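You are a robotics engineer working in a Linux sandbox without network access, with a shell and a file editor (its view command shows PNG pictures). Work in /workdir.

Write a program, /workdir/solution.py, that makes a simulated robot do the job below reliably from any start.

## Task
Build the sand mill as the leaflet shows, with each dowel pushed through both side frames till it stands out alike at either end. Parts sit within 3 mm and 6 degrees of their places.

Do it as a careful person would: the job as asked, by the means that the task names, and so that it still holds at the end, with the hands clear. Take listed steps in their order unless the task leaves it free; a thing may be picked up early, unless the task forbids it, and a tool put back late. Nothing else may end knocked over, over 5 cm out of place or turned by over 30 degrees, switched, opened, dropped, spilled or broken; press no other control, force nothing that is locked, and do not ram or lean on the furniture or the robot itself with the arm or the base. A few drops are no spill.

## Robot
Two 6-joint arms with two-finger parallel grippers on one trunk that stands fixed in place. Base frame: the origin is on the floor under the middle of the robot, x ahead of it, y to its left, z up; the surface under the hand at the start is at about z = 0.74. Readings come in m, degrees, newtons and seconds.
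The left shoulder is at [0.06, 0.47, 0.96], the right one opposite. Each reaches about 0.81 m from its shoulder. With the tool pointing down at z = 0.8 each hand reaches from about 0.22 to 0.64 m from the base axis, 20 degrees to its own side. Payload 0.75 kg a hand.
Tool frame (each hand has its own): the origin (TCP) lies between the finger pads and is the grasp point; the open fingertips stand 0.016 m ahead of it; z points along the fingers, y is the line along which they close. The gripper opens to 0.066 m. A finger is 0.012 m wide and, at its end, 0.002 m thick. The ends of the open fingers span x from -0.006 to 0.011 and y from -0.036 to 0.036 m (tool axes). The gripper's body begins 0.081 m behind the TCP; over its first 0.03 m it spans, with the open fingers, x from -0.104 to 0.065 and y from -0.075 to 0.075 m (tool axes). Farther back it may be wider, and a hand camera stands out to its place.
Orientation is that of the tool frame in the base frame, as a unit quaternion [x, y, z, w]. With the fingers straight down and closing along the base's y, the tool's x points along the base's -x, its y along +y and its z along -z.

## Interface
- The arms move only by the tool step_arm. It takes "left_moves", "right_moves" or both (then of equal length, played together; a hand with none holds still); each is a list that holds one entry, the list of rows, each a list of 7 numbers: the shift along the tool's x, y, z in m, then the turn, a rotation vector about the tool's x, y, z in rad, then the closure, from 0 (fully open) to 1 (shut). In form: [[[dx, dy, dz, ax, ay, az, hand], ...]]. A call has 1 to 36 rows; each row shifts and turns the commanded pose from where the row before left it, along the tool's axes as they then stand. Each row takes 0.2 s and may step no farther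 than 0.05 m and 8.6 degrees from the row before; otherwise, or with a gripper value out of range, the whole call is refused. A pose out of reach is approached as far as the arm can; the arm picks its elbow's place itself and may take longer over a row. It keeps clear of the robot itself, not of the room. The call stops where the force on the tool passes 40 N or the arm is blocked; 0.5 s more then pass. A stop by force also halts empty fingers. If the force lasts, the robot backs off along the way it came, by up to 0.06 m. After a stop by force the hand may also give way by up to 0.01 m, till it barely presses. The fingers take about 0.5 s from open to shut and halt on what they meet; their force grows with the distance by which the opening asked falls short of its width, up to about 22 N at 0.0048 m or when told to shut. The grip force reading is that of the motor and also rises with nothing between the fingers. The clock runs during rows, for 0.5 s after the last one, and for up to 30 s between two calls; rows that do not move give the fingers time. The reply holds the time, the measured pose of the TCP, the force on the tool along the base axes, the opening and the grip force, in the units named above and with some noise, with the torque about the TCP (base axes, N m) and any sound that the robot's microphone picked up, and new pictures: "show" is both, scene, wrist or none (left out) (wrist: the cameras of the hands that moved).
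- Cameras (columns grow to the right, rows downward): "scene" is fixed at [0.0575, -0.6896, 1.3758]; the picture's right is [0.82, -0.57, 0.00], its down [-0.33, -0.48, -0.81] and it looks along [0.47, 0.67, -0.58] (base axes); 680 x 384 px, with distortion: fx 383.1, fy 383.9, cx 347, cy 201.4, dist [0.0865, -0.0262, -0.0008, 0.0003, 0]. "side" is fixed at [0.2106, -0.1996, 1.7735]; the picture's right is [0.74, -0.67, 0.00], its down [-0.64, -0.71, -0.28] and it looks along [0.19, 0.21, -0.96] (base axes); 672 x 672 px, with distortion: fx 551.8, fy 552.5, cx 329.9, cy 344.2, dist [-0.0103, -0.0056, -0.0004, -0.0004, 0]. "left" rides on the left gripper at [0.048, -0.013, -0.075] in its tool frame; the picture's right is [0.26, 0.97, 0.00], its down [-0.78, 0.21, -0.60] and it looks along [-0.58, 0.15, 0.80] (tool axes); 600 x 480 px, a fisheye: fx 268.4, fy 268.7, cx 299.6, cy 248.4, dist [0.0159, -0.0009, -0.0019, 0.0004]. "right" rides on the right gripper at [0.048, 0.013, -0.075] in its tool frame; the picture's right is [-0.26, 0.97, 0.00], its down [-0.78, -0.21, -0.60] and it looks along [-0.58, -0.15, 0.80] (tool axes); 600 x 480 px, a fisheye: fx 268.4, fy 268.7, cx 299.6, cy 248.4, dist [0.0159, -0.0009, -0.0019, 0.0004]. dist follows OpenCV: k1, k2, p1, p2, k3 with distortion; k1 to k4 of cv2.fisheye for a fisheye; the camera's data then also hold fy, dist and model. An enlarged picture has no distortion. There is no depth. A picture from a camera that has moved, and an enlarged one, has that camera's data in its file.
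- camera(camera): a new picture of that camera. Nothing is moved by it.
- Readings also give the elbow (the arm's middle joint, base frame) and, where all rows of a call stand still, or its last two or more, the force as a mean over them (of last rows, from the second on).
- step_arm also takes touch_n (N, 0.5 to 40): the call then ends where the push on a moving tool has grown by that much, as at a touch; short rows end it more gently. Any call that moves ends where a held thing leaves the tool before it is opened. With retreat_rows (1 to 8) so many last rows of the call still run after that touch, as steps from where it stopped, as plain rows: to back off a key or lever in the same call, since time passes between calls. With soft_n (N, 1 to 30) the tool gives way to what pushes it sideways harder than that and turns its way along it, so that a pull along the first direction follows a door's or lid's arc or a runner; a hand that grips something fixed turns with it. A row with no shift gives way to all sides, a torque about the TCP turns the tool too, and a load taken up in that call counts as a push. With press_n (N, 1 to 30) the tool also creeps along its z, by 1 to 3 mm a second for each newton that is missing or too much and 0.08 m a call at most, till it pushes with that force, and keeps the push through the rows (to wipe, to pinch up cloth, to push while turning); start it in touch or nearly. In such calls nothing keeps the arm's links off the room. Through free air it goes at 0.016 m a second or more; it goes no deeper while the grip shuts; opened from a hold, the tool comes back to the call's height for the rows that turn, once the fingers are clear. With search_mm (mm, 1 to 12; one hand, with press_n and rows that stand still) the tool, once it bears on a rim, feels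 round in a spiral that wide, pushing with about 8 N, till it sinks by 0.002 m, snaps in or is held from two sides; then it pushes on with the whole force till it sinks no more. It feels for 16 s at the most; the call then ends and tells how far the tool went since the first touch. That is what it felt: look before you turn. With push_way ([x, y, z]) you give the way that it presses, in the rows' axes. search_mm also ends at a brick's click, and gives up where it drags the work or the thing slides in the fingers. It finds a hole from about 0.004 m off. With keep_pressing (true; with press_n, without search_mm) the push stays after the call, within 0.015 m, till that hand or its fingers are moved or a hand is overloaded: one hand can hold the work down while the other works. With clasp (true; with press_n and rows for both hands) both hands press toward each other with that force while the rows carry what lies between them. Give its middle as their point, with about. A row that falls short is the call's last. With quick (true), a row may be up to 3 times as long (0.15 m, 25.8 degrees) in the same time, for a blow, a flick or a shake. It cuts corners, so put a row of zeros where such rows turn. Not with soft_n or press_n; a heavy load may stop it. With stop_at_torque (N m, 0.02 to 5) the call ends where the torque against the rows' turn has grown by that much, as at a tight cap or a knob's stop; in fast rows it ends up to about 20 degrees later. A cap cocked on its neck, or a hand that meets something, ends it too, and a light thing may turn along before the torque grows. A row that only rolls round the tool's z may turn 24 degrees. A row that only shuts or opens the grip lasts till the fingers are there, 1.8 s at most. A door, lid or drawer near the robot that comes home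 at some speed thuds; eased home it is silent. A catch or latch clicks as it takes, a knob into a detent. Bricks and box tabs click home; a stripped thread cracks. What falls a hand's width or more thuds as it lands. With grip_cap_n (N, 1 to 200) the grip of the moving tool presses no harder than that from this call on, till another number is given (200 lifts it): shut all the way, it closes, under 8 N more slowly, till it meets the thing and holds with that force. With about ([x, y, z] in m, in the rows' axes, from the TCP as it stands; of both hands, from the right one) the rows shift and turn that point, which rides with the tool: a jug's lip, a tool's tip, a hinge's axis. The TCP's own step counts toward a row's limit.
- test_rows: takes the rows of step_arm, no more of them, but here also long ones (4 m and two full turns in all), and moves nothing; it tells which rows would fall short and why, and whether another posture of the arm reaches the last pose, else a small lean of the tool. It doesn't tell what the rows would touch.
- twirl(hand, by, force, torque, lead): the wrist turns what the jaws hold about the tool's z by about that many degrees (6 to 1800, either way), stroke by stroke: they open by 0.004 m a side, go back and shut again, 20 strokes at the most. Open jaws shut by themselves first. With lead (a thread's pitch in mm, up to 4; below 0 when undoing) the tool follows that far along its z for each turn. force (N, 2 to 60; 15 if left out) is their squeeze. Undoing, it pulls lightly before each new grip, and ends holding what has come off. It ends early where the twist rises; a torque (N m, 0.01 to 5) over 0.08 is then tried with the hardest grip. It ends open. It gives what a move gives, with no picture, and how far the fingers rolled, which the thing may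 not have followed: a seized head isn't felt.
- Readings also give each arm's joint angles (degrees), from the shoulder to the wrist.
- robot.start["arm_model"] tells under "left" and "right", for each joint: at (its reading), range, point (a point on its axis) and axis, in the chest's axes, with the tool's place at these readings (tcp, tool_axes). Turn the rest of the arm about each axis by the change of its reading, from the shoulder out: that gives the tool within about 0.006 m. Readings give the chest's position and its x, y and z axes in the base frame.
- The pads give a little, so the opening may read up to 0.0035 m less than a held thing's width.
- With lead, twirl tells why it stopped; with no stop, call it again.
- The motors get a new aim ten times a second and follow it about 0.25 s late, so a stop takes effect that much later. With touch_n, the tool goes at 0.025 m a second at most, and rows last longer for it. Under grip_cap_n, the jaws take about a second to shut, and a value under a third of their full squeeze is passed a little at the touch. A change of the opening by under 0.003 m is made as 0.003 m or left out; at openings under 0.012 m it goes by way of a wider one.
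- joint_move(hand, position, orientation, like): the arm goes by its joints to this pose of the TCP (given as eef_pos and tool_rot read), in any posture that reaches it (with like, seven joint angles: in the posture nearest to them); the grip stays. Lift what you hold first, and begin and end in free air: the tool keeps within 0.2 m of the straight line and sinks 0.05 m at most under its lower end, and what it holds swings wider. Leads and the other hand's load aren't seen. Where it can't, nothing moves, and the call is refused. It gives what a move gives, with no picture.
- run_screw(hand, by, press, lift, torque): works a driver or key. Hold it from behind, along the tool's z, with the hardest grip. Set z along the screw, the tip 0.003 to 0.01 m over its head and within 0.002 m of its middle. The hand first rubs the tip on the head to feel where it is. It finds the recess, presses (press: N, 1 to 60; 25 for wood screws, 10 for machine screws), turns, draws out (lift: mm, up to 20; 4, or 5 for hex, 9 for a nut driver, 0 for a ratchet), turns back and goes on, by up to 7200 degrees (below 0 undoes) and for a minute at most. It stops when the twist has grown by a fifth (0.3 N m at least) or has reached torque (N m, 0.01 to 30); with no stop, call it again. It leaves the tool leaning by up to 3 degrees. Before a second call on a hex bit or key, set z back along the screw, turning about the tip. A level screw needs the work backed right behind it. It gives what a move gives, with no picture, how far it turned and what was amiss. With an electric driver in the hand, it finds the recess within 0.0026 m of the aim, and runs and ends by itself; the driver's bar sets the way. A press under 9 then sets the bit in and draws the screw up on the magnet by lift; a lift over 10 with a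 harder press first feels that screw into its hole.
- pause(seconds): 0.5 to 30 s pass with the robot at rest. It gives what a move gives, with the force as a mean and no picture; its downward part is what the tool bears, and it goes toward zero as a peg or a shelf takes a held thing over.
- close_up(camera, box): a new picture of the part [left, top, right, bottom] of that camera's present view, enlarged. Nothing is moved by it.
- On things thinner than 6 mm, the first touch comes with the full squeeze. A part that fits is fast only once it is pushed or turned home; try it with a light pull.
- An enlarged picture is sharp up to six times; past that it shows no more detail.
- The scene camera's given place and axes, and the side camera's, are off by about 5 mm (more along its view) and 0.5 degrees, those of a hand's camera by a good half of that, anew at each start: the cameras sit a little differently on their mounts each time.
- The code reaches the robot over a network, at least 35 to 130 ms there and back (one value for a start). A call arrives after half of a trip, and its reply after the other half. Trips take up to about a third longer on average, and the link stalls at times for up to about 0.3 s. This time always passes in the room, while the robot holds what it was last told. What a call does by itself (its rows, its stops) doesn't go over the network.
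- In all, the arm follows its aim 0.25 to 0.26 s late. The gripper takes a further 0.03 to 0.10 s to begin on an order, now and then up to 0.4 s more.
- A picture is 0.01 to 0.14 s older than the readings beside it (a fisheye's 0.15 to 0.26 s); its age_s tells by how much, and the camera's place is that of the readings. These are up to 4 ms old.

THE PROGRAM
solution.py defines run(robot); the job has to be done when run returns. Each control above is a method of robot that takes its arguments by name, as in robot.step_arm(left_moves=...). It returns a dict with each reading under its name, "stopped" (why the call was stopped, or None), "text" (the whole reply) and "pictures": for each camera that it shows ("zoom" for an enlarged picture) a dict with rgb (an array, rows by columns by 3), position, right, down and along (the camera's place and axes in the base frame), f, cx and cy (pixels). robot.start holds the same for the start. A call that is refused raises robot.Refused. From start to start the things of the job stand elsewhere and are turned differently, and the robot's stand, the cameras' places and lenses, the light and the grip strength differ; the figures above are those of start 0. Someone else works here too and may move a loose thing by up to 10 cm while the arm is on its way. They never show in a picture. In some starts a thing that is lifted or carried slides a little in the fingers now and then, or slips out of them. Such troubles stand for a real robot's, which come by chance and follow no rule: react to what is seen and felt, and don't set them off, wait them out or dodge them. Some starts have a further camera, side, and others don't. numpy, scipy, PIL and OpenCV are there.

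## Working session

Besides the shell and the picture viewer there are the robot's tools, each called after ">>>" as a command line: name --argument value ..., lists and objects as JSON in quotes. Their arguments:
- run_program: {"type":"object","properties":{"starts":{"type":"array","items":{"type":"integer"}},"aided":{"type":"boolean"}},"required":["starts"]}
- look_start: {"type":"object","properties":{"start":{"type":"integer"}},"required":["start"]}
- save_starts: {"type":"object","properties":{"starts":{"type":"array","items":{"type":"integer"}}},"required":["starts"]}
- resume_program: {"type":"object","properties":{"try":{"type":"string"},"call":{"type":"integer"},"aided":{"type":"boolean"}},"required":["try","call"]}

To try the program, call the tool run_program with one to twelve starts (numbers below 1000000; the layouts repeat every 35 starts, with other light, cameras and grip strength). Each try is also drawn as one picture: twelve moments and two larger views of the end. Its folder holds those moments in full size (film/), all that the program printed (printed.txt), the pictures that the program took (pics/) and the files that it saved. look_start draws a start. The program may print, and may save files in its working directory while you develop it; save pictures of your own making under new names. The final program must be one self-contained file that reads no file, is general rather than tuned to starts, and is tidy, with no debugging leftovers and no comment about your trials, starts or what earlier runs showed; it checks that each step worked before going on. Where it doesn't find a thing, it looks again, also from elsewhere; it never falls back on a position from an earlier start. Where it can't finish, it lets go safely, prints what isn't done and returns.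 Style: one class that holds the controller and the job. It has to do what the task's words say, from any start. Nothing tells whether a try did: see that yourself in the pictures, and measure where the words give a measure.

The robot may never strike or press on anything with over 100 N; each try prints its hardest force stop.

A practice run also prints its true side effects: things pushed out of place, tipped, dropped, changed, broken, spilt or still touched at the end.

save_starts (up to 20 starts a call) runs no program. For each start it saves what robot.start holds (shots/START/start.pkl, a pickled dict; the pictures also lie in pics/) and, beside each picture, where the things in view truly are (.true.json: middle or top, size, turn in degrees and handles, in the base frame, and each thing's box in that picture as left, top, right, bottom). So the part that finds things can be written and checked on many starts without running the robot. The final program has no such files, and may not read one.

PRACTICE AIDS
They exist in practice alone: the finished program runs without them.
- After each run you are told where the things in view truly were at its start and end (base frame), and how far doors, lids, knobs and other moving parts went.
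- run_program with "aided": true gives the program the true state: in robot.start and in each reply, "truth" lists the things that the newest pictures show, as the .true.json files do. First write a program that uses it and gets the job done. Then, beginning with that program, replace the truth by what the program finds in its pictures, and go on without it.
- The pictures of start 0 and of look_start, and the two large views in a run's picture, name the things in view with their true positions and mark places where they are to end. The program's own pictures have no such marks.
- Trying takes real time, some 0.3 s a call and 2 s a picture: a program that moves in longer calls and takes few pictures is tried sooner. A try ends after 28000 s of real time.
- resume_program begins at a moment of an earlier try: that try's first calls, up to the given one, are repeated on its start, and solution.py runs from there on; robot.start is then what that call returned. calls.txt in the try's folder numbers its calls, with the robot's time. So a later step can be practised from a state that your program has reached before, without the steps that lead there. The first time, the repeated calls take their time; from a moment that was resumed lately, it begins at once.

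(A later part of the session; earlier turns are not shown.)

```bash
cd /workdir && cat src/a_head.py src/b_shapes.py
```

```text
"""Builds the sand mill with two arms and their hand cameras.

Pictures are matched against models of the parts. One Kalman filter keeps the poses of all parts
together with the errors of both arms, so that each picture also calibrates the arm that took it.
"""
import cv2
import numpy as np
from scipy.sparse.csgraph import dijkstra
from scipy.spatial import ConvexHull
from scipy.spatial.transform import Rotation

cv2.setNumThreads(1)
MM = 1e-3
DEG = np.pi / 180
X, Y, Z = np.eye(3)
TABLE_TOP = 0.74


# ---------------------------------------------------------------- rigid motions
# Poses are 4 x 4 matrices; most of these functions also take stacks of them.

def spin(axis, angle):
    """The turn about axis 0, 1 or 2."""
    turn = np.zeros(np.shape(angle) + (3, 3))
    a, b = (axis + 1) % 3, (axis + 2) % 3
    turn[..., axis, axis] = 1
    turn[..., a, a] = turn[..., b, b] = np.cos(angle)
    turn[..., b, a] = np.sin(angle)
    turn[..., a, b] = -turn[..., b, a]
    return turn


def pose(place=(0, 0, 0), turn=np.eye(3)):
    T = np.zeros(np.broadcast_shapes(np.shape(place)[:-1], turn.shape[:-2]) + (4, 4))
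    T[..., :3, :3], T[..., :3, 3], T[..., 3, 3] = turn, place, 1
    return T


def shift(x=0, y=0, z=0):
    """A pure shift, given in millimetres."""
    return pose(np.stack(np.broadcast_arrays(x, y, z), -1) * MM)


def about(axis, degrees):
    return pose(turn=spin(axis, np.asarray(degrees) * DEG))


def inv(T):
    back = np.swapaxes(T[..., :3, :3], -1, -2)
    return pose(-(back @ T[..., :3, 3:])[..., 0], back)


def apply(T, points):
    moved = np.asarray(points) @ np.swapaxes(T[..., :3, :3], -1, -2)
    return moved + (T[..., :3, 3] if np.ndim(points) == 1 else T[..., None, :3, 3])


def exp(step):
    """The pose of a six-vector of shift and rotation vector."""
    return pose(step[..., :3], Rotation.from_rotvec(step[..., 3:]).as_matrix())


def log(T):
    return np.concatenate([T[..., :3, 3], Rotation.from_matrix(T[..., :3, :3]).as_rotvec()], -1)


def adjoint(T):
    """Maps a small motion given in T's own axes to the axes that T is given in."""
    A = np.zeros((6, 6))
    A[:3, :3] = A[3:, 3:] = T[:3, :3]
    A[:3, 3:] = np.cross(T[:3, 3], T[:3, :3].T).T
    return A


def norm(v):
    return np.sqrt(np.einsum("...i,...i", v, v))


def unit(v):
    return v / np.maximum(norm(v), 1e-12)[..., None]


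def spread(mm, degrees):
    """A six-by-six covariance from deviations of place and turn (one value or three each)."""
    return np.diag(np.r_[np.broadcast_to(mm, 3) * MM, np.broadcast_to(degrees, 3) * DEG] ** 2)


# ---------------------------------------------------------------- shapes of the parts
# Drawn in millimetres. A shape has samples of its edges (place, direction, and for each of the
# two faces that meet there its normal, width and material), cones for outlines that depend on
# the view, and convex solids for hiding and for clearance.

TABLE, TEAL, WOOD, BROWN, BLUE, YELLOW, RED, ORANGE, GREEN, WHITE, BEECH, END_GRAIN = range(12)
UPRIGHT = about(0, 90)


def edge_rows(points, along, face_a, face_b):
    columns = [points, along]
    for normal, width, material in (face_a, face_b):
        columns += [normal, [width], [material]]
    return np.hstack([np.broadcast_to(c, (len(points), np.shape(c)[-1])) for c in columns])


def straight_edge(a, b, face_a, face_b, gap=3.0):
    a, b = np.array(a, float), np.array(b, float)
    count = max(1, round(np.linalg.norm(b - a) / gap))
    share = (np.arange(count)[:, None] + 1) / (count + 1)
    return edge_rows(a + share * (b - a), unit(b - a), face_a, face_b)


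def round_edge(centre, radius, face_a, face_b, count=24):
    """A circle about z; each face's normal is given as (outward, upward)."""
    angle = (np.arange(count) + 0.5) * 2 * np.pi / count
    out = np.c_[np.cos(angle), np.sin(angle), 0 * angle]
    faces = [(unit(out * n[0] + Z * n[1]), w, m) for n, w, m in (face_a, face_b)]
    return edge_rows(centre + radius * out, np.cross(Z, out), *faces)


def cut_edges(path, levels, depth, face, side, width=10, gap=3.0):
    """Edges of a flat part along a path that has the material on its left; levels: (z, facing)."""
    rows = []
    for a, b in zip(path, path[1:]):
        out = unit(np.array([b[1] - a[1], a[0] - b[0], 0.0]))
        for z, facing in levels:
            rows.append(straight_edge((*a, z), (*b, z), (Z * facing, width, face), (out, depth, side), gap))
    return rows


def outline(x0, x1, y0, y1, radius=0):
    if not radius:
        return [(x0, y0), (x1, y0), (x1, y1), (x0, y1), (x0, y0)]
    corners = [(x1 - radius, y0 + radius), (x1 - radius, y1 - radius),
               (x0 + radius, y1 - radius), (x0 + radius, y0 + radius)]
    path = [(x + radius * np.cos(a), y + radius * np.sin(a))
            for k, (x, y) in enumerate(corners) for a in (90 * k + np.arange(-90, 1, 30)) * DEG]
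    return path + path[:1]


def window(x0, x1, y0, y1):
    return outline(x0, x1, y0, y1)[::-1]


def block(x0, x1, y0, y1, z0, z1):
    return np.array([(x, y, z) for x in (x0, x1) for y in (y0, y1) for z in (z0, z1)], float)


def turned(*profile, sides=12):
    return np.array([(r * np.cos(a), r * np.sin(a), z)
                     for r, z in profile for a in np.arange(sides) * 2 * np.pi / sides])


def solid(corners):
    """A convex body in metres, as its corners, its planes and a ball around it."""
    planes = np.unique(ConvexHull(corners).equations.round(7), axis=0)
    middle = (corners.min(0) + corners.max(0)) / 2
    return {"corners": corners, "planes": planes, "middle": middle,
            "radius": np.linalg.norm(corners - middle, axis=1).max()}


def shape(rows, solids, cones=(), stand=np.eye(4), bulk=None, rounded=False):
    """Bulk is what others have to keep clear of: one box or cylinder around each of these bodies."""
    edges = np.vstack(rows) if rows else np.zeros((0, 16))
    for first in (0, 3, 6, 11):
        edges[:, first:first + 3] = edges[:, first:first + 3] @ stand[:3, :3].T
    edges[:, [0, 1, 2, 9, 14]] *= MM
    middles, sizes, points = [], [], []
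    for corners in bulk or solids:
        middle, half = (corners.max(0) + corners.min(0)) / 2, np.ptp(corners, axis=0) / 2
        grid = np.stack(np.meshgrid(*[np.linspace(-1, 1, 2 + int(h / 11)) for h in half]), -1).reshape(-1, 3)
        grid = grid[np.abs(grid).max(1) == 1]
        if rounded:
            grid[:, :2] = unit(grid[:, :2]) * np.abs(grid[:, :2]).max(1, keepdims=True)
        middles.append(middle)
        sizes.append([*half, half[0] * rounded])
        points.append(middle + grid * half)
    return {"edges": edges, "cones": cones, "turned": rounded, "stand": stand,
            "solids": [solid(apply(stand, s) * MM) for s in solids],
            "boxes": stand @ pose(np.array(middles) * MM), "sizes": np.array(sizes) * MM,
            "points": apply(stand, np.vstack(points) * MM)}


def base_shape():
    rim = outline(-102, 102, -56, 56, 10)
    rows = cut_edges(rim, [(0, 1)], 18, TEAL, BROWN, gap=5) + cut_edges(rim, [(-18, -1)], 18, WOOD, BROWN, gap=10)
    rows += cut_edges(window(-54.6, 54.6, -19.6, 19.6), [(0, 1)], 12, TEAL, BROWN, gap=4)
    for x in (-74, 74):
        for y in (-25, 25):
            rows += cut_edges(window(x - 12.15, x + 12.15, y - 3.15, y + 3.15), [(0, 1)], 6, TEAL, BROWN)
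    walls = [(-100, 100, 19.6, 55), (-100, 100, -55, -19.6), (54.6, 101, -50, 50), (-101, -54.6, -50, 50)]
    return shape(rows, [block(*w, -18, 0) for w in walls] + [block(-55, 55, -20, 20, -18, -12)])


def tray_shape():
    rim = outline(-54, 54, -19, 19)
    rows = cut_edges(rim, [(26.5, 1)], 26, WHITE, WHITE, width=2.5) + cut_edges(rim, [(1, -1)], 26, WHITE, WHITE, gap=6)
    rows += cut_edges(window(-51.4, 51.4, -16.4, 16.4), [(26.5, 1)], 24, WHITE, WHITE, width=2.5, gap=5)
    rows += [straight_edge((x, y, 0), (x, y, 27), (X * np.sign(x), 30, WHITE), (Y * np.sign(y), 30, WHITE))
             for x, y in rim[:4]]
    walls = [(-54, 54, 16.5, 19), (-54, 54, -19, -16.5), (51.5, 54, -19, 19), (-54, -51.5, -19, 19)]
    return shape(rows, [block(*w, 0, 27) for w in walls] + [block(-54, 54, -19, 19, 0, 2.5)])


def frame_shape():
    paths = [[(-86, 161), (-86, 140), (-90, 140), (-90, 0), (-86, 0), (-86, -6)],
             [(-62, -6), (-62, 0), (62, 0), (62, -6)],
             [(86, -6), (86, 0), (90, 0), (90, 140), (86, 140), (86, 161)],
             [(62, 161), (62, 140), (58, 140), (58, 66), (-2, 66), (-2, 106), (-58, 106),
              (-58, 140), (-62, 140), (-62, 161)],
             window(-58, 58, 16, 36), window(-58, -14, 48, 76)]
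    rows = [r for path in paths for r in cut_edges(path, [(3, 1), (-3, -1)], 6, WOOD, BROWN, gap=4)]
    solids = [block(-58, 58, 0, 16, -3, 3), block(-58, 58, 36, 48, -3, 3), block(-14, 58, 48, 66, -3, 3),
              block(-14, -2, 66, 76, -3, 3), block(-58, -2, 76, 106, -3, 3)]
    for x, height in HOLES.values():
        rows += [round_edge((x, height, 3 * s), 5.15, ((0, s), 6, WOOD), ((-1, 0), 6, BROWN), 16) for s in (1, -1)]
    for x in (-74, 74):
        solids += [block(x - 16, x + 16, 0, 140, -3, 3),
                   np.vstack([block(x - 12, x + 12, -6, 161, -3, 3), block(x - 9, x + 9, -11, 167, -1, 1)])]
        for end, up in ((167.2, 1), (-11.5, -1)):
            rows += [straight_edge((x - 9, end, s), (x + 9, end, s), (unit(Z * 3 * s + Y * up), 6, WOOD),
                                   (Y * up, 2, WOOD)) for s in (1, -1)]
    return shape(rows, solids, stand=UPRIGHT)


def deck_shape():
    pad = outline(54, 94, -36, 36, 5)
    half = [(54, -27)] + pad[12:16] + pad[:12] + [(54, 27), (-54, 27)]
    rows = []
    for s in (1, -1):
        path = [(s * x, s * y) for x, y in half]
        rows += cut_edges(path, [(6, 1)], 6, BLUE, BROWN, gap=4) + cut_edges(path, [(0, -1)], 6, WOOD, BROWN, gap=8)
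        for y in (-25, 25):
            rows += cut_edges(window(74 * s - 12.2, 74 * s + 12.2, y - 3.2, y + 3.2), [(6, 1)], 6, BLUE, BROWN, 7)
    rows.append(round_edge((-14, 0, 6), 17.2, ((0, 1), 9, BLUE), ((-1, 0), 6, BROWN), 32))
    pieces = [(-55, 55, 17, 27), (-55, 55, -27, -17), (-55, -29, -17, 17), (1, 55, -17, 17), (55, 93, -35, 35), (-93, -55, -35, 35)]
    return shape(rows, [block(*piece, 0, 6) for piece in pieces])


def turned_shape(profile, rims, material, solids, stand=np.eye(4), rows=(), bulk=None):
    """A part turned about z. The profile (radius, height) runs up its outside and down its inside."""
    materials = np.broadcast_to(material, len(profile) - 1)
    faces = [((z1 - z0, r0 - r1), np.hypot(r1 - r0, z1 - z0) + 8 * (r0 != r1 and z0 != z1), m)
             for (r0, z0), (r1, z1), m in zip(profile, profile[1:], materials)]
    rows = list(rows) + [round_edge((0, 0, profile[k][1]), profile[k][0], faces[k - 1], faces[k],
                                    max(20, int(1.6 * profile[k][0]))) for k in rims]
    cones = [(*a, *b, m) for a, b, m in zip(profile, profile[1:], materials) if b[1] > a[1] + 2]
    return shape(rows, solids, cones, stand, bulk, rounded=True)


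def dowel_shape():
    profile = [(0, -48), (3.4, -48), (5, -45.4), (5, 45.4), (3.4, 48), (0, 48)]
    materials = [END_GRAIN, END_GRAIN, BEECH, END_GRAIN, END_GRAIN]
    return turned_shape(profile, (1, 2, 3, 4), materials, [turned(*profile[1:5], sides=8)], UPRIGHT)


def hopper_shape():
    profile = [(0, 0), (16, 0), (17, 2), (17, 12), (20, 12), (27, 28), (27, 44), (24, 44), (24, 28)]
    return turned_shape(profile, (1, 6, 7), ORANGE, [turned(*profile[1:4]), turned(*profile[4:7], sides=16)])


def sieve_shape():
    profile = [(0, 0), (22.1, 0), (23.7, 2.5), (23.7, 7), (27, 7), (27, 21), (24, 21), (24, 9)]
    return turned_shape(profile, (1, 4, 5, 6), GREEN, [turned(*profile[1:4]), turned(*profile[4:6], sides=16)])


def wheel_shape(colour):
    """Eight paddles on a hub. The clear discs beside them hardly show in a picture."""
    rows, hub = [], turned((10, -20), (10, 20), sides=8)
    solids = [hub]
    for k in range(8):
        out, across = spin(2, 45 * k * DEG)[:, :2].T
        for s in (1, -1):
            flank, tip = (across * s, 15, colour), (out, 2, colour)
            inner, outer = 13 * out + 1.1 * s * across, 27.7 * out + 1.1 * s * across
            rows.append(straight_edge(outer - 17 * Z, outer + 17 * Z, flank, tip, 4))
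            rows += [straight_edge(inner + 17 * e * Z, outer + 17 * e * Z, flank, (e * Z, 2, colour), 4) for e in (1, -1)]
        solids.append(block(0, 27.7, -1.1, 1.1, -17, 17) @ spin(2, 45 * k * DEG).T)
    profile = [(5.5, -18), (7, -20), (10, -20), (10, 20), (7, 20), (5.5, 18)]
    wheel = turned_shape(profile, (1, 2, 3, 4), colour, solids, UPRIGHT, rows, [hub, turned((28, -19), (28, 19))])
    return dict(wheel, pane=np.array([17, 2, 28]) * MM)


def board_shape(length, width, thick, radius, height):
    rim = outline(-length / 2, length / 2, -width / 2, width / 2, radius)
    rows = cut_edges(rim, [(thick, 1), (0, -1)], thick, WOOD, BROWN, gap=6)
    return shape(rows, [block(1 - length / 2, length / 2 - 1, 1 - width / 2, width / 2 - 1, 0, thick)],
                 bulk=[block(-length / 2, length / 2, -width / 2, width / 2, 0, height)])


def rest_shape():
    """The dowels' rest: a board between two notched rails."""
    rails = [(-90, 90, 25, 31), (-90, 90, -31, -25)]
    return shape([], [block(-88, 88, -25, 25, 0, 4)] + [block(*rail, 0, 9) for rail in rails],
                 bulk=[block(-88, 88, -25, 25, 0, 4)] + [block(*rail, 0, 16) for rail in rails])


def leaflet_shape():
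    rows = cut_edges(outline(0, 350, -206.5, 206.5), [(0, 1)], 1, WHITE, WHITE, width=20, gap=12)
    return shape(rows, [block(0, 350, -206, 206, -12, 0)], stand=about(1, -43))


WHEELS = ("yellow", "red")
HOLES = {"low axle": (24, 54), "high axle": (-26, 94), "low pin": (74, 151.8), "high pin": (-74, 151.8)}
SHAPES = {"base": base_shape(), "tray": tray_shape(), "frame": frame_shape(), "deck": deck_shape(),
          "dowel": dowel_shape(), "hopper": hopper_shape(), "sieve": sieve_shape(),
          "yellow": wheel_shape(YELLOW), "red": wheel_shape(RED), "rack": board_shape(196, 96, 18, 8, 18),
          "cradle": board_shape(160, 60, 4, 5, 10), "rest": rest_shape(), "leaflet": leaflet_shape(),
          "prop": shape([], [block(-60, 60, -25, 25, 0, 11)])}
```

```bash
cd /workdir && cat src/c_vision.py src/c_vision2.py
```

```text
# ---------------------------------------------------------------- pictures

# Each material's colour beside the table's, as log(red / green), log(blue / green) and log(brightness);
# then the direction in which its saturation varies, and the deviations along it, across it and in brightness.
COLOURS = np.float32([
    [0.00, 0.00, -0.05, 0, 0.03, 0.03, 0.25],
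    [-0.62, -0.13, -0.27, 0, 0.16, 0.04, 0.22],
    [0.25, -0.38, -0.15, -58, 0.10, 0.04, 0.33],
    [0.29, -0.30, -0.95, -52, 0.16, 0.07, 0.38],
    [-0.18, 0.43, -0.53, -50, 0.12, 0.06, 0.22],
    [0.29, -1.25, -0.35, -86, 0.55, 0.05, 0.32],
    [1.08, -0.07, -0.80, 0, 0.42, 0.06, 0.36],
    [0.66, -0.72, -0.50, -68, 0.45, 0.09, 0.45],
    [-0.62, -0.62, -0.80, 45, 0.36, 0.10, 0.50],
    [0.12, -0.14, -0.05, -50, 0.05, 0.03, 0.30],
    [0.34, -0.49, -0.28, -60, 0.09, 0.04, 0.38],
    [0.30, -0.38, -0.80, -55, 0.15, 0.05, 0.60]])
WHITENING = np.float32(spin(2, -COLOURS[:, 3] * DEG) / COLOURS[:, 4:, None])


def tones(rgb):
    """The three colour measures of each pixel."""
    level = np.log(cv2.GaussianBlur(rgb.astype(np.float32), (0, 0), 0.6) + 10)
    return cv2.transform(level, np.float32([[1, -1, 0], [0, -1, 1], [0.3, 0.5, 0.2]]))


def likeness(tone, material):
    """From 0 to 1: how well these colours suit the material (one for all, or one each)."""
    off = tone - COLOURS[material, :3]
    off = np.einsum("ijk,ik->ij", WHITENING[material], off) if np.ndim(material) else off @ WHITENING[material].T
    return 1 / (1 + np.einsum("...i,...i", off, off) / 8) ** 2


def project(picture, points):
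    """Pixels of points that are given in the camera's axes."""
    x, y, z = np.moveaxis(points, -1, 0)
    k = picture.get("dist")
    if picture.get("model") == "fisheye":
        side = np.maximum(np.hypot(x, y), 1e-9)
        angle = np.arctan2(side, z)
        scale = angle * np.polyval([*k[::-1], 1], angle ** 2) / side
        x, y = x * scale, y * scale
    else:
        x, y = x / np.maximum(z, 1e-3), y / np.maximum(z, 1e-3)
        if k is not None:
            r2 = np.minimum(x * x + y * y, 2)
            scale = np.polyval([k[4], k[1], k[0], 1], r2)
            x, y = (x * scale + 2 * k[2] * x * y + k[3] * (r2 + 2 * x * x),
                    y * scale + 2 * k[3] * x * y + k[2] * (r2 + 2 * y * y))
    return np.stack([x * picture["f"] + picture["cx"], y * picture.get("fy", picture["f"]) + picture["cy"]], -1)


def rays(picture, pixels):
    """Unit directions, in the camera's axes, through these pixels."""
    flat = (np.asarray(pixels, float) - [picture["cx"], picture["cy"]]) / [picture["f"], picture.get("fy", picture["f"])]
    k = picture.get("dist")
    if picture.get("model") == "fisheye":
        angle = seen = np.linalg.norm(flat, axis=-1, keepdims=True)
        for _ in range(3):
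            angle = seen / np.polyval([*k[::-1], 1], angle ** 2)
        return np.concatenate([unit(flat) * np.sin(angle), np.cos(angle)], -1)
    true = flat
    for _ in range(0 if k is None else 4):
        true = flat / np.polyval([k[4], k[1], k[0], 1], (true ** 2).sum(-1, keepdims=True))
    return unit(np.concatenate([true, np.ones_like(true[..., :1])], -1))


def in_view(picture, points, border=4):
    pixels = project(picture, points)
    size = np.array(picture["rgb"].shape[1::-1])
    ahead = points[..., 2] > 0.49 * norm(points)
    return ahead & (pixels >= border).all(-1) & (pixels < size - border).all(-1)


def hidden(points, bodies):
    """Which points (camera's axes) lie behind one of the bodies: (solids, pose, margin)."""
    behind = np.zeros(len(points), bool)
    ways = unit(points)
    for solids, T, margin in bodies:
        eye = -T[:3, 3] @ T[:3, :3]
        for body in solids:
            middle = apply(T, body["middle"])
            along = ways @ middle
            near = np.flatnonzero((middle @ middle - along ** 2 < (body["radius"] + max(margin, 0)) ** 2) & ~behind)
            if not len(near):
                continue
            normals = body["planes"][:, :3]
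            rate = points[near] @ T[:3, :3] @ normals.T
            cross = (margin - body["planes"][:, 3] - normals @ eye) / np.where(rate == 0, 1e-12, rate)
            enter = np.where(rate < 0, cross, 0).max(1)
            leave = np.where(rate >= 0, cross, 1).min(1)
            behind[near] = enter < np.minimum(leave, 1)
    return behind


def refracted(edges, eye, pane):
    """Where a wheel's edges seem to be, for an eye that looks through one of its clear discs."""
    inner, thick, radius = pane
    edges = edges[(np.abs(edges[:, 1]) < inner + thick / 4) | (edges[:, 1] * (eye[1] - edges[:, 1]) > 0)]
    side, sight = np.sign(eye[1]), unit(eye - edges[:, :3])
    cosine, depth = np.maximum(side * sight[:, 1], 1e-6), inner - side * edges[:, 1]
    crossing = edges[:, :3] + sight * (depth / cosine)[:, None]
    through = (norm(crossing[:, ::2]) < radius) & (depth > -thick / 4) & (abs(eye[1]) > inner)
    edges[:, 1] += through * side * thick * (1 - cosine / np.sqrt(1.25 + cosine ** 2))
    return edges


def apparent_edges(form, eye):
    """A part's edge samples for an eye (in the part's axes), with the outlines of its turned faces."""
    if "pane" in form:
        return refracted(form["edges"], eye, form["pane"])
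    stand = form["stand"][:3, :3]
    eye = eye @ stand / MM
    rows = [form["edges"]]
    for r0, z0, r1, z1, material in form["cones"]:
        slope = (r1 - r0) / (z1 - z0)
        cosine = (r0 + slope * (eye[2] - z0)) / max(np.hypot(eye[0], eye[1]), 1e-6)
        for s in (1, -1) if abs(cosine) < 0.98 else ():
            out, across = spin(2, np.arctan2(eye[1], eye[0]) + s * np.arccos(cosine))[:, :2].T
            normal = unit(out - slope * Z)
            front, back = (stand @ (normal - 0.2 * s * across), 6 * r0 * MM, material), (
                stand @ (normal + 0.2 * s * across), 0, material)
            line = straight_edge(stand @ (r0 * out + z0 * Z), stand @ (r1 * out + z1 * Z), front, back, 2)
            line[:, :3] *= MM
            rows.append(line)
    return np.vstack(rows)


def marks(picture, form, T, bodies, most=500):
    """The edge samples that a part at pose T (camera's axes) shows in a picture."""
    eye = -T[:3, 3] @ T[:3, :3]
    edges = apparent_edges(form, eye)
    sight = eye - edges[:, :3]
    faces = edges[:, 6:].reshape(-1, 2, 5)
    across = unit(np.cross(edges[:, 3:6], sight))
    facing = np.einsum("ijk,ik->ij", faces[..., :3], sight) > 0
    inward = unit(np.einsum("ijk,ijk->ij", faces[..., :3], faces[:, ::-1, :3])[..., None] * faces[..., :3]
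                  - faces[:, ::-1, :3])
    reach = np.einsum("ijk,ik->ij", inward, across) * faces[..., 3]
    width = np.abs(reach) * facing * picture["f"] / np.linalg.norm(sight, axis=1)[:, None]
    points = apply(T, edges[:, :3])
    smooth = facing.all(1) & (np.einsum("ij,ij->i", faces[:, 0, :3], faces[:, 1, :3]) > 0.6) & form["turned"]
    keep = np.flatnonzero((width.max(1) > 2) & ~smooth & in_view(picture, points))
    keep = keep[~hidden(points[keep], [(form["solids"], T, -0.3 * MM), *bodies])]
    if len(keep) < 16:
        return None
    keep = keep[np.linspace(0, len(keep) - 1, min(most, len(keep))).astype(int)]
    edges, faces, points, width = edges[keep], faces[keep], points[keep], width[keep]
    index, first = np.arange(len(keep)), width.argmax(1)
    pixel = project(picture, points)
    rate = np.stack([project(picture, points + 1e-5 * axis) - pixel for axis in T[:3, :3].T], -1) / 1e-5
    along = unit(np.einsum("ijk,ik->ij", rate, edges[:, 3:6]))
    normal = np.c_[along[:, 1], -along[:, 0]]
    push = np.einsum("ij,ijk->ik", normal, rate)
    away = -np.sign(np.einsum("ij,ij->i", push, inward[keep, first]))[:, None]
    push, other = push * away, width[index, 1 - first]
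    return {"point": edges[:, :3], "pixel": pixel, "normal": normal * away,
            "rate": np.c_[push, np.cross(edges[:, :3], push)],
            "inner": faces[index, first, 4].astype(int),
            "outer": np.where(other > 3, faces[index, 1 - first, 4], -1).astype(int),
            "weight": np.where((other > 0.5) & (other < 2.5), 0.4, 1.0)}


def edge_scores(picture, seen, reach):
    """Across each edge sample, pixel by pixel: how much it looks like that edge, and the exact offset."""
    normal = seen["normal"]
    steps = np.arange(-reach - 3, reach + 4)[None, :, None]
    line = seen["pixel"][:, None] + steps * normal[:, None]
    tone = sum(cv2.remap(picture["tone"], (line + k * (normal[:, ::-1] * [1, -1])[:, None]).astype(np.float32),
                         None, cv2.INTER_LINEAR, borderMode=cv2.BORDER_REPLICATE) for k in (-1.5, 0, 1.5)) / 3
    level = np.exp(tone @ np.float32([[0.7, -0.3, -0.3], [-0.2, -0.2, 0.8], [1, 1, 1]]))
    change = np.linalg.norm(level[:, 2:] - level[:, :-2], axis=2)
    before, here, after = change[:, 1:-3], change[:, 2:-2], change[:, 3:-1]
    peak = (here >= before) & (here > after)
    offset = np.arange(-reach, reach + 1) + peak * (after - before) / np.maximum(2 * (2 * here - before - after), 1e-6)
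    row, at = np.nonzero(peak & (here > 0.02))
    inner = likeness((tone[row, at + 1] + tone[row, at]) / 2, seen["inner"][row])
    outside = (tone[row, at + 5] + tone[row, at + 6]) / 2
    outer = np.where(seen["outer"][row] >= 0, likeness(outside, seen["outer"][row]), 0.6)
    contrast = (here[row, at] / np.linalg.norm(level[row, at + 3], axis=1)) ** 2
    score = np.zeros(here.shape, np.float32)
    score[row, at] = contrast / (contrast + 0.06 ** 2) * np.minimum(2 * inner, 1) * np.minimum(0.15 + 1.7 * outer, 1)
    return score, offset


def soften(score, width):
    """Lets each peak reach sideways, falling off over about that many pixels."""
    soft = score.copy()
    for k in range(1, min(int(2 * width) + 1, score.shape[1])):
        fall = np.float32(np.exp(-0.5 * (k / width) ** 2))
        np.maximum(soft[:, k:], score[:, :-k] * fall, out=soft[:, k:])
        np.maximum(soft[:, :-k], score[:, k:] * fall, out=soft[:, :-k])
    return soft


def best_step(seen, score, root, dice):
    """The small motion, drawn from the spread root @ root.T, that lays most samples on edges."""
    reach = score.shape[1] // 2
    rate = (seen["rate"] @ root).astype(np.float32)
    rows = np.arange(len(rate)) * score.shape[1]
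    leverage = np.einsum("ij,ji->i", rate, np.linalg.solve(rate.T @ rate + 30 * np.eye(6), rate.T))
    weight = np.minimum(1 + leverage / leverage.mean(), 8)
    mean, scatter = np.zeros(6), 1.3 * np.eye(6)
    for count in (900, 400, 300, 300):
        tries = mean + dice.standard_normal((count, 6)) @ scatter.T
        tries[0] = mean
        width = np.clip(0.2 * np.linalg.norm(rate @ scatter, axis=1).mean(), 1.0, 6.0)
        at = np.clip(np.rint(tries.astype(np.float32) @ rate.T) + reach, 0, 2 * reach).astype(np.int32)
        merit = soften(score, width).ravel()[at + rows] @ (weight / weight.sum()) - 0.002 * (tries ** 2).sum(1)
        elite = tries[np.argsort(-merit)[:16]]
        mean = elite[0]
        scatter = np.linalg.cholesky(0.5 * np.cov(elite.T) + 0.04 * scatter @ scatter.T)
    return root @ mean


def fit(picture, form, T, doubt, bodies=(), seed=0, rounds=3):
    """Lays a part onto a picture, from a guess T (camera's axes) with covariance doubt (part's axes).

    Gives the pose, its squared distance from the guess in deviations, the share of edge samples that were found
    (of all, and of those that fix the worst-found direction), their number and middle, and what they alone say
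    about a small motion from that pose (information matrix and vector).
    Blur may shift all edges outward or inward alike; that shift is fitted too."""
    dice = np.random.default_rng(seed)
    guess, prior = T, np.linalg.inv(doubt)
    root = np.linalg.cholesky(doubt)
    for turn in range(rounds):
        seen = marks(picture, form, T, bodies, 250 if turn < rounds - 1 else 600)
        if seen is None:
            return None
        sway = np.linalg.norm(seen["rate"] @ root, axis=1)
        reach = int(np.clip(3 * np.percentile(sway, 80) + 3, 5, 110))
        score, offset = edge_scores(picture, seen, reach)
        step = best_step(seen, score, root, dice) if reach > 6 else np.zeros(6)
        rate, index, drift, bias = seen["rate"], np.arange(len(score)), log(inv(guess) @ T), 0.0
        for width in (2.5, 1.8, 1.3, 1.0, 0.8, 0.7):
            miss = offset - bias - (rate @ step)[:, None]
            pull = score * np.exp(-0.5 * np.minimum((miss / width) ** 2, 50))
            at = pull.argmax(1)
            weight = pull[index, at] * seen["weight"]
            weight = weight / (0.5 ** 2 * max(1, weight.sum() / 40))
            common = weight / (weight.sum() + 1 / 0.3 ** 2)
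            weighted = (rate - common @ rate).T * weight
            matrix, vector = weighted @ rate, weighted @ offset[index, at]
            step = np.linalg.solve(matrix + prior, vector - prior @ drift)
            bias = common @ (offset[index, at] - rate @ step)
        T = T @ exp(step)
        root = np.linalg.cholesky(np.linalg.inv(prior + matrix * 0.003 * 20 ** turn))
    found = score[index, at] * (np.abs(offset[index, at] - bias - rate @ step) < 1.2)
    drift = log(inv(guess) @ T)
    hoped, got = ((rate.T * w * seen["weight"]) @ rate + np.linalg.inv(spread(0.7, 1.5)) for w in (1, found))
    return {"pose": T, "surprise": drift @ prior @ drift, "share": np.average(found, weights=seen["weight"]),
            "weakest": np.linalg.eigvals(np.linalg.solve(hoped, got)).real.min(), "count": len(found),
            "middle": seen["point"].mean(0), "matrix": matrix, "vector": vector - matrix @ step, "jolted": False}


def refit(picture, form, T, doubt, jolt, bodies):
    """Like fit; where the result is poor, it looks farther afield and takes what is clearly better."""
    def merit(found):
        return found["share"] + 0.5 * found["weakest"] - min(found["surprise"], 60) / 150

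    near = fit(picture, form, T, doubt, bodies)
    if near is None or (near["share"] > 0.6 and near["weakest"] > 0.35 and near["surprise"] < 25):
        return near
    far = max(filter(None, (fit(picture, form, T, doubt + jolt, bodies, seed) for seed in range(3))), key=merit, default=near)
    margin = 0.06 + 1.2 / np.sqrt(min(near["count"], far["count"])) * (near["surprise"] < 25)
    return dict(far, jolted=True) if far["share"] > 0.5 and merit(far) > merit(near) + margin else near


def table_tone(picture, tone, camera):
    """The commonest colour among the pixels that look onto the table, the dark gripper aside."""
    grid = np.stack(np.meshgrid(np.linspace(0.27, 0.65, 60), np.linspace(-0.5, 0.5, 120), TABLE_TOP), -1).reshape(-1, 3)
    points = apply(inv(camera), grid)
    column, row = project(picture, points[in_view(picture, points)]).T.astype(int)
    samples = tone[row, column]
    samples = samples[samples[:, 2] > np.percentile(samples[:, 2], 90) - 0.6]
    some = samples[::max(1, len(samples) // 200)]
    close = norm((samples - some[:, None]) / [0.04, 0.04, 0.15]) < 1
    return samples[close[close.sum(1).argmax()]].mean(0)


# ---------------------------------------------------------------- finding things

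def lying(*ways):
    """Poses on the table, each given as height, turn about x and the materials that show."""
    return [(shift(z=height) @ about(0, turn), materials) for height, turn, *materials in ways]


# The first of each thing's poses is the one that it is laid out in.
RESTING = {
    "base": lying((18, 0, TEAL)), "prop": lying((0, 0, BLUE)), "leaflet": lying((10, 0, WHITE)),
    "rack": lying((0, 0, WOOD, BROWN)), "rest": lying((0, 0, WOOD, BROWN, BEECH)), "cradle": lying((0, 0, WOOD)),
    "hopper": lying((0, 0, ORANGE), (44, 180, ORANGE), (21, 82, ORANGE)),
    "sieve": lying((0, 0, GREEN), (21, 180, GREEN), (27, 90, GREEN)),
    "yellow": lying((28, 0, YELLOW), (20, 90, YELLOW)), "red": lying((28, 0, RED), (20, 90, RED)),
    "tray": lying((0, 0, WHITE), (27, 180, WHITE), (19, 90, WHITE)),
    "frame": lying((3, 90, WOOD), (3, -90, WOOD)), "deck": lying((0, 0, BLUE), (6, 180, WOOD)),
    "dowel": lying((5, 0, BEECH))}
# Holders are known by what they hold: name, kind and the poses that each may have there.
LOADS = {"rack": [(f"frame {k}", "frame", shift(0, y, 18) @ about(2, [0, 180])) for k, y in enumerate((-27, 27), 1)],
         "rest": [(f"dowel {k}", "dowel", shift([x], 0, 15)) for k, x in enumerate((-66, -22, 22, 66), 1)],
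         "prop": [("deck", "deck", shift([0], 0, 12) @ about(2, [0, 180]))]}
GROUND = np.stack(np.meshgrid(np.arange(0.1, 0.95, 0.008), np.arange(-0.8, 0.8, 0.008), TABLE_TOP, indexing="ij"), -1)[:, :, 0]


def look_up(picture, image, points, otherwise):
    """The image's values at points that are given in the camera's axes."""
    seen = in_view(picture, points)
    column, row = np.moveaxis(project(picture, points) * seen[..., None] + 0.5, -1, 0).astype(int)
    return np.where(seen, image[row, column], otherwise)


def suits(picture, materials):
    return np.minimum(2 * np.max([likeness(picture["tone"], material) for material in materials], 0), 1)


def bare_table(picture, camera):
    """The cells of the ground that a picture shows to be one piece of bare table."""
    bare = np.uint8(look_up(picture, suits(picture, [TABLE]), apply(inv(camera), GROUND), 0) > 0.6)
    labels = cv2.connectedComponents(cv2.morphologyEx(bare, cv2.MORPH_OPEN, np.ones((3, 3), np.uint8)))[1]
    sizes = np.bincount(labels.ravel(), minlength=2)[1:]
    return np.isin(labels, 1 + np.flatnonzero(sizes > sizes.max() / 4))


def within(hull, points, margin=0.0):
    return (points[..., :2] @ hull[:, :2].T + hull[:, 2] < -margin).all(-1)


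def covered(picture, bodies):
    """An image of the pixels that show one of the bodies."""
    rows, columns = picture["rgb"].shape[:2]
    grid = np.stack(np.meshgrid(np.arange(2, columns, 4), np.arange(2, rows, 4)), -1)
    mask = hidden(2 * rays(picture, grid).reshape(-1, 3), bodies).reshape(grid.shape[:2])
    return cv2.resize(cv2.dilate(np.uint8(mask), np.ones((2, 2), np.uint8)), (columns, rows)) > 0


def probes(shapes, dice):
    """Points inside these shapes, and points on the table around them."""
    bodies = [apply(T, body["corners"]) for form, T in shapes for body in form["solids"]]
    areas = np.array([ConvexHull(corners).area for corners in bodies])
    inside = np.array([dice.dirichlet(np.full(len(bodies[k]), 3 / len(bodies[k]))) @ bodies[k]
                       for k in dice.choice(len(bodies), 120, p=areas / areas.sum())])
    corners = np.vstack(bodies)
    rim = corners[ConvexHull(corners[:, :2]).vertices] * [1, 1, 0]
    rim = np.vstack([rim, rim[:1]])
    lengths = np.r_[0, np.cumsum(norm(np.diff(rim, axis=0)))]
    rim = resample(rim, lengths, np.linspace(0, lengths[-1], 40, endpoint=False))
    around = rim + 0.009 * unit(np.cross(np.roll(rim, -1, 0) - np.roll(rim, 1, 0), Z))
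    return inside, dice.permutation(around)


def sightings(picture, camera, shapes, colour, table, hull, dice):
    """Places and turns on the table at which the shapes cover that colour, with table all around; the best first."""
    inside, around = probes(shapes, dice)

    def poses(tries):
        return pose(tries * [1, 1, 0] + TABLE_TOP * Z, spin(2, tries[..., 2]))

    def merit(tries, step):
        T = (inv(camera) @ poses(tries)).astype(np.float32)
        return (look_up(picture, colour, apply(T, np.float32(inside[::step])), 0.3).mean(-1)
                + 0.5 * look_up(picture, table, apply(T, np.float32(around[::step])), 0.4).mean(-1))

    pixels = np.argwhere(colour > 0.6)[:, ::-1]
    pixels = pixels[dice.integers(len(pixels), size=20000)] if len(pixels) else pixels
    ways, points = rays(picture, pixels) @ camera[:3, :3].T, inside[dice.integers(len(inside), size=len(pixels))]
    hits = camera[:3, 3] + ways * ((TABLE_TOP + points[:, 2] - camera[2, 3]) / np.minimum(ways[:, 2], -0.1))[:, None]
    turns = dice.uniform(-np.pi, np.pi, len(hits))
    tries = np.c_[(hits - (spin(2, turns) @ points[..., None])[..., 0])[:, :2], turns]
    tries = tries[within(hull, tries, -0.02)][:5000]
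    if not len(tries):
        return []
    size = np.array([1, 1, 2 * norm(around).mean()])
    tries = tries[np.argsort(-merit(tries, 3))]
    best = []
    while len(tries) and len(best) < 10:
        best.append(tries[0])
        tries = tries[norm((tries - tries[0]) * size) > size[2] / 2]
    best = np.array(best)
    for scatter in (0.15, 0.08, 0.04, 0.02):
        tries = best[:, None] + dice.normal(0, scatter * size[2], (len(best), 60, 3)) / size * (np.arange(60) > 0)[:, None]
        merits = merit(tries, 1)
        best = np.take_along_axis(tries, np.argsort(-merits)[:, :4, None], 1).mean(1)
    merits = merits.max(1)
    return [(merits[k], poses(best[k])) for k in np.argsort(-merits) if merits[k] > max(0.8, merits.max() - 0.25)]
```

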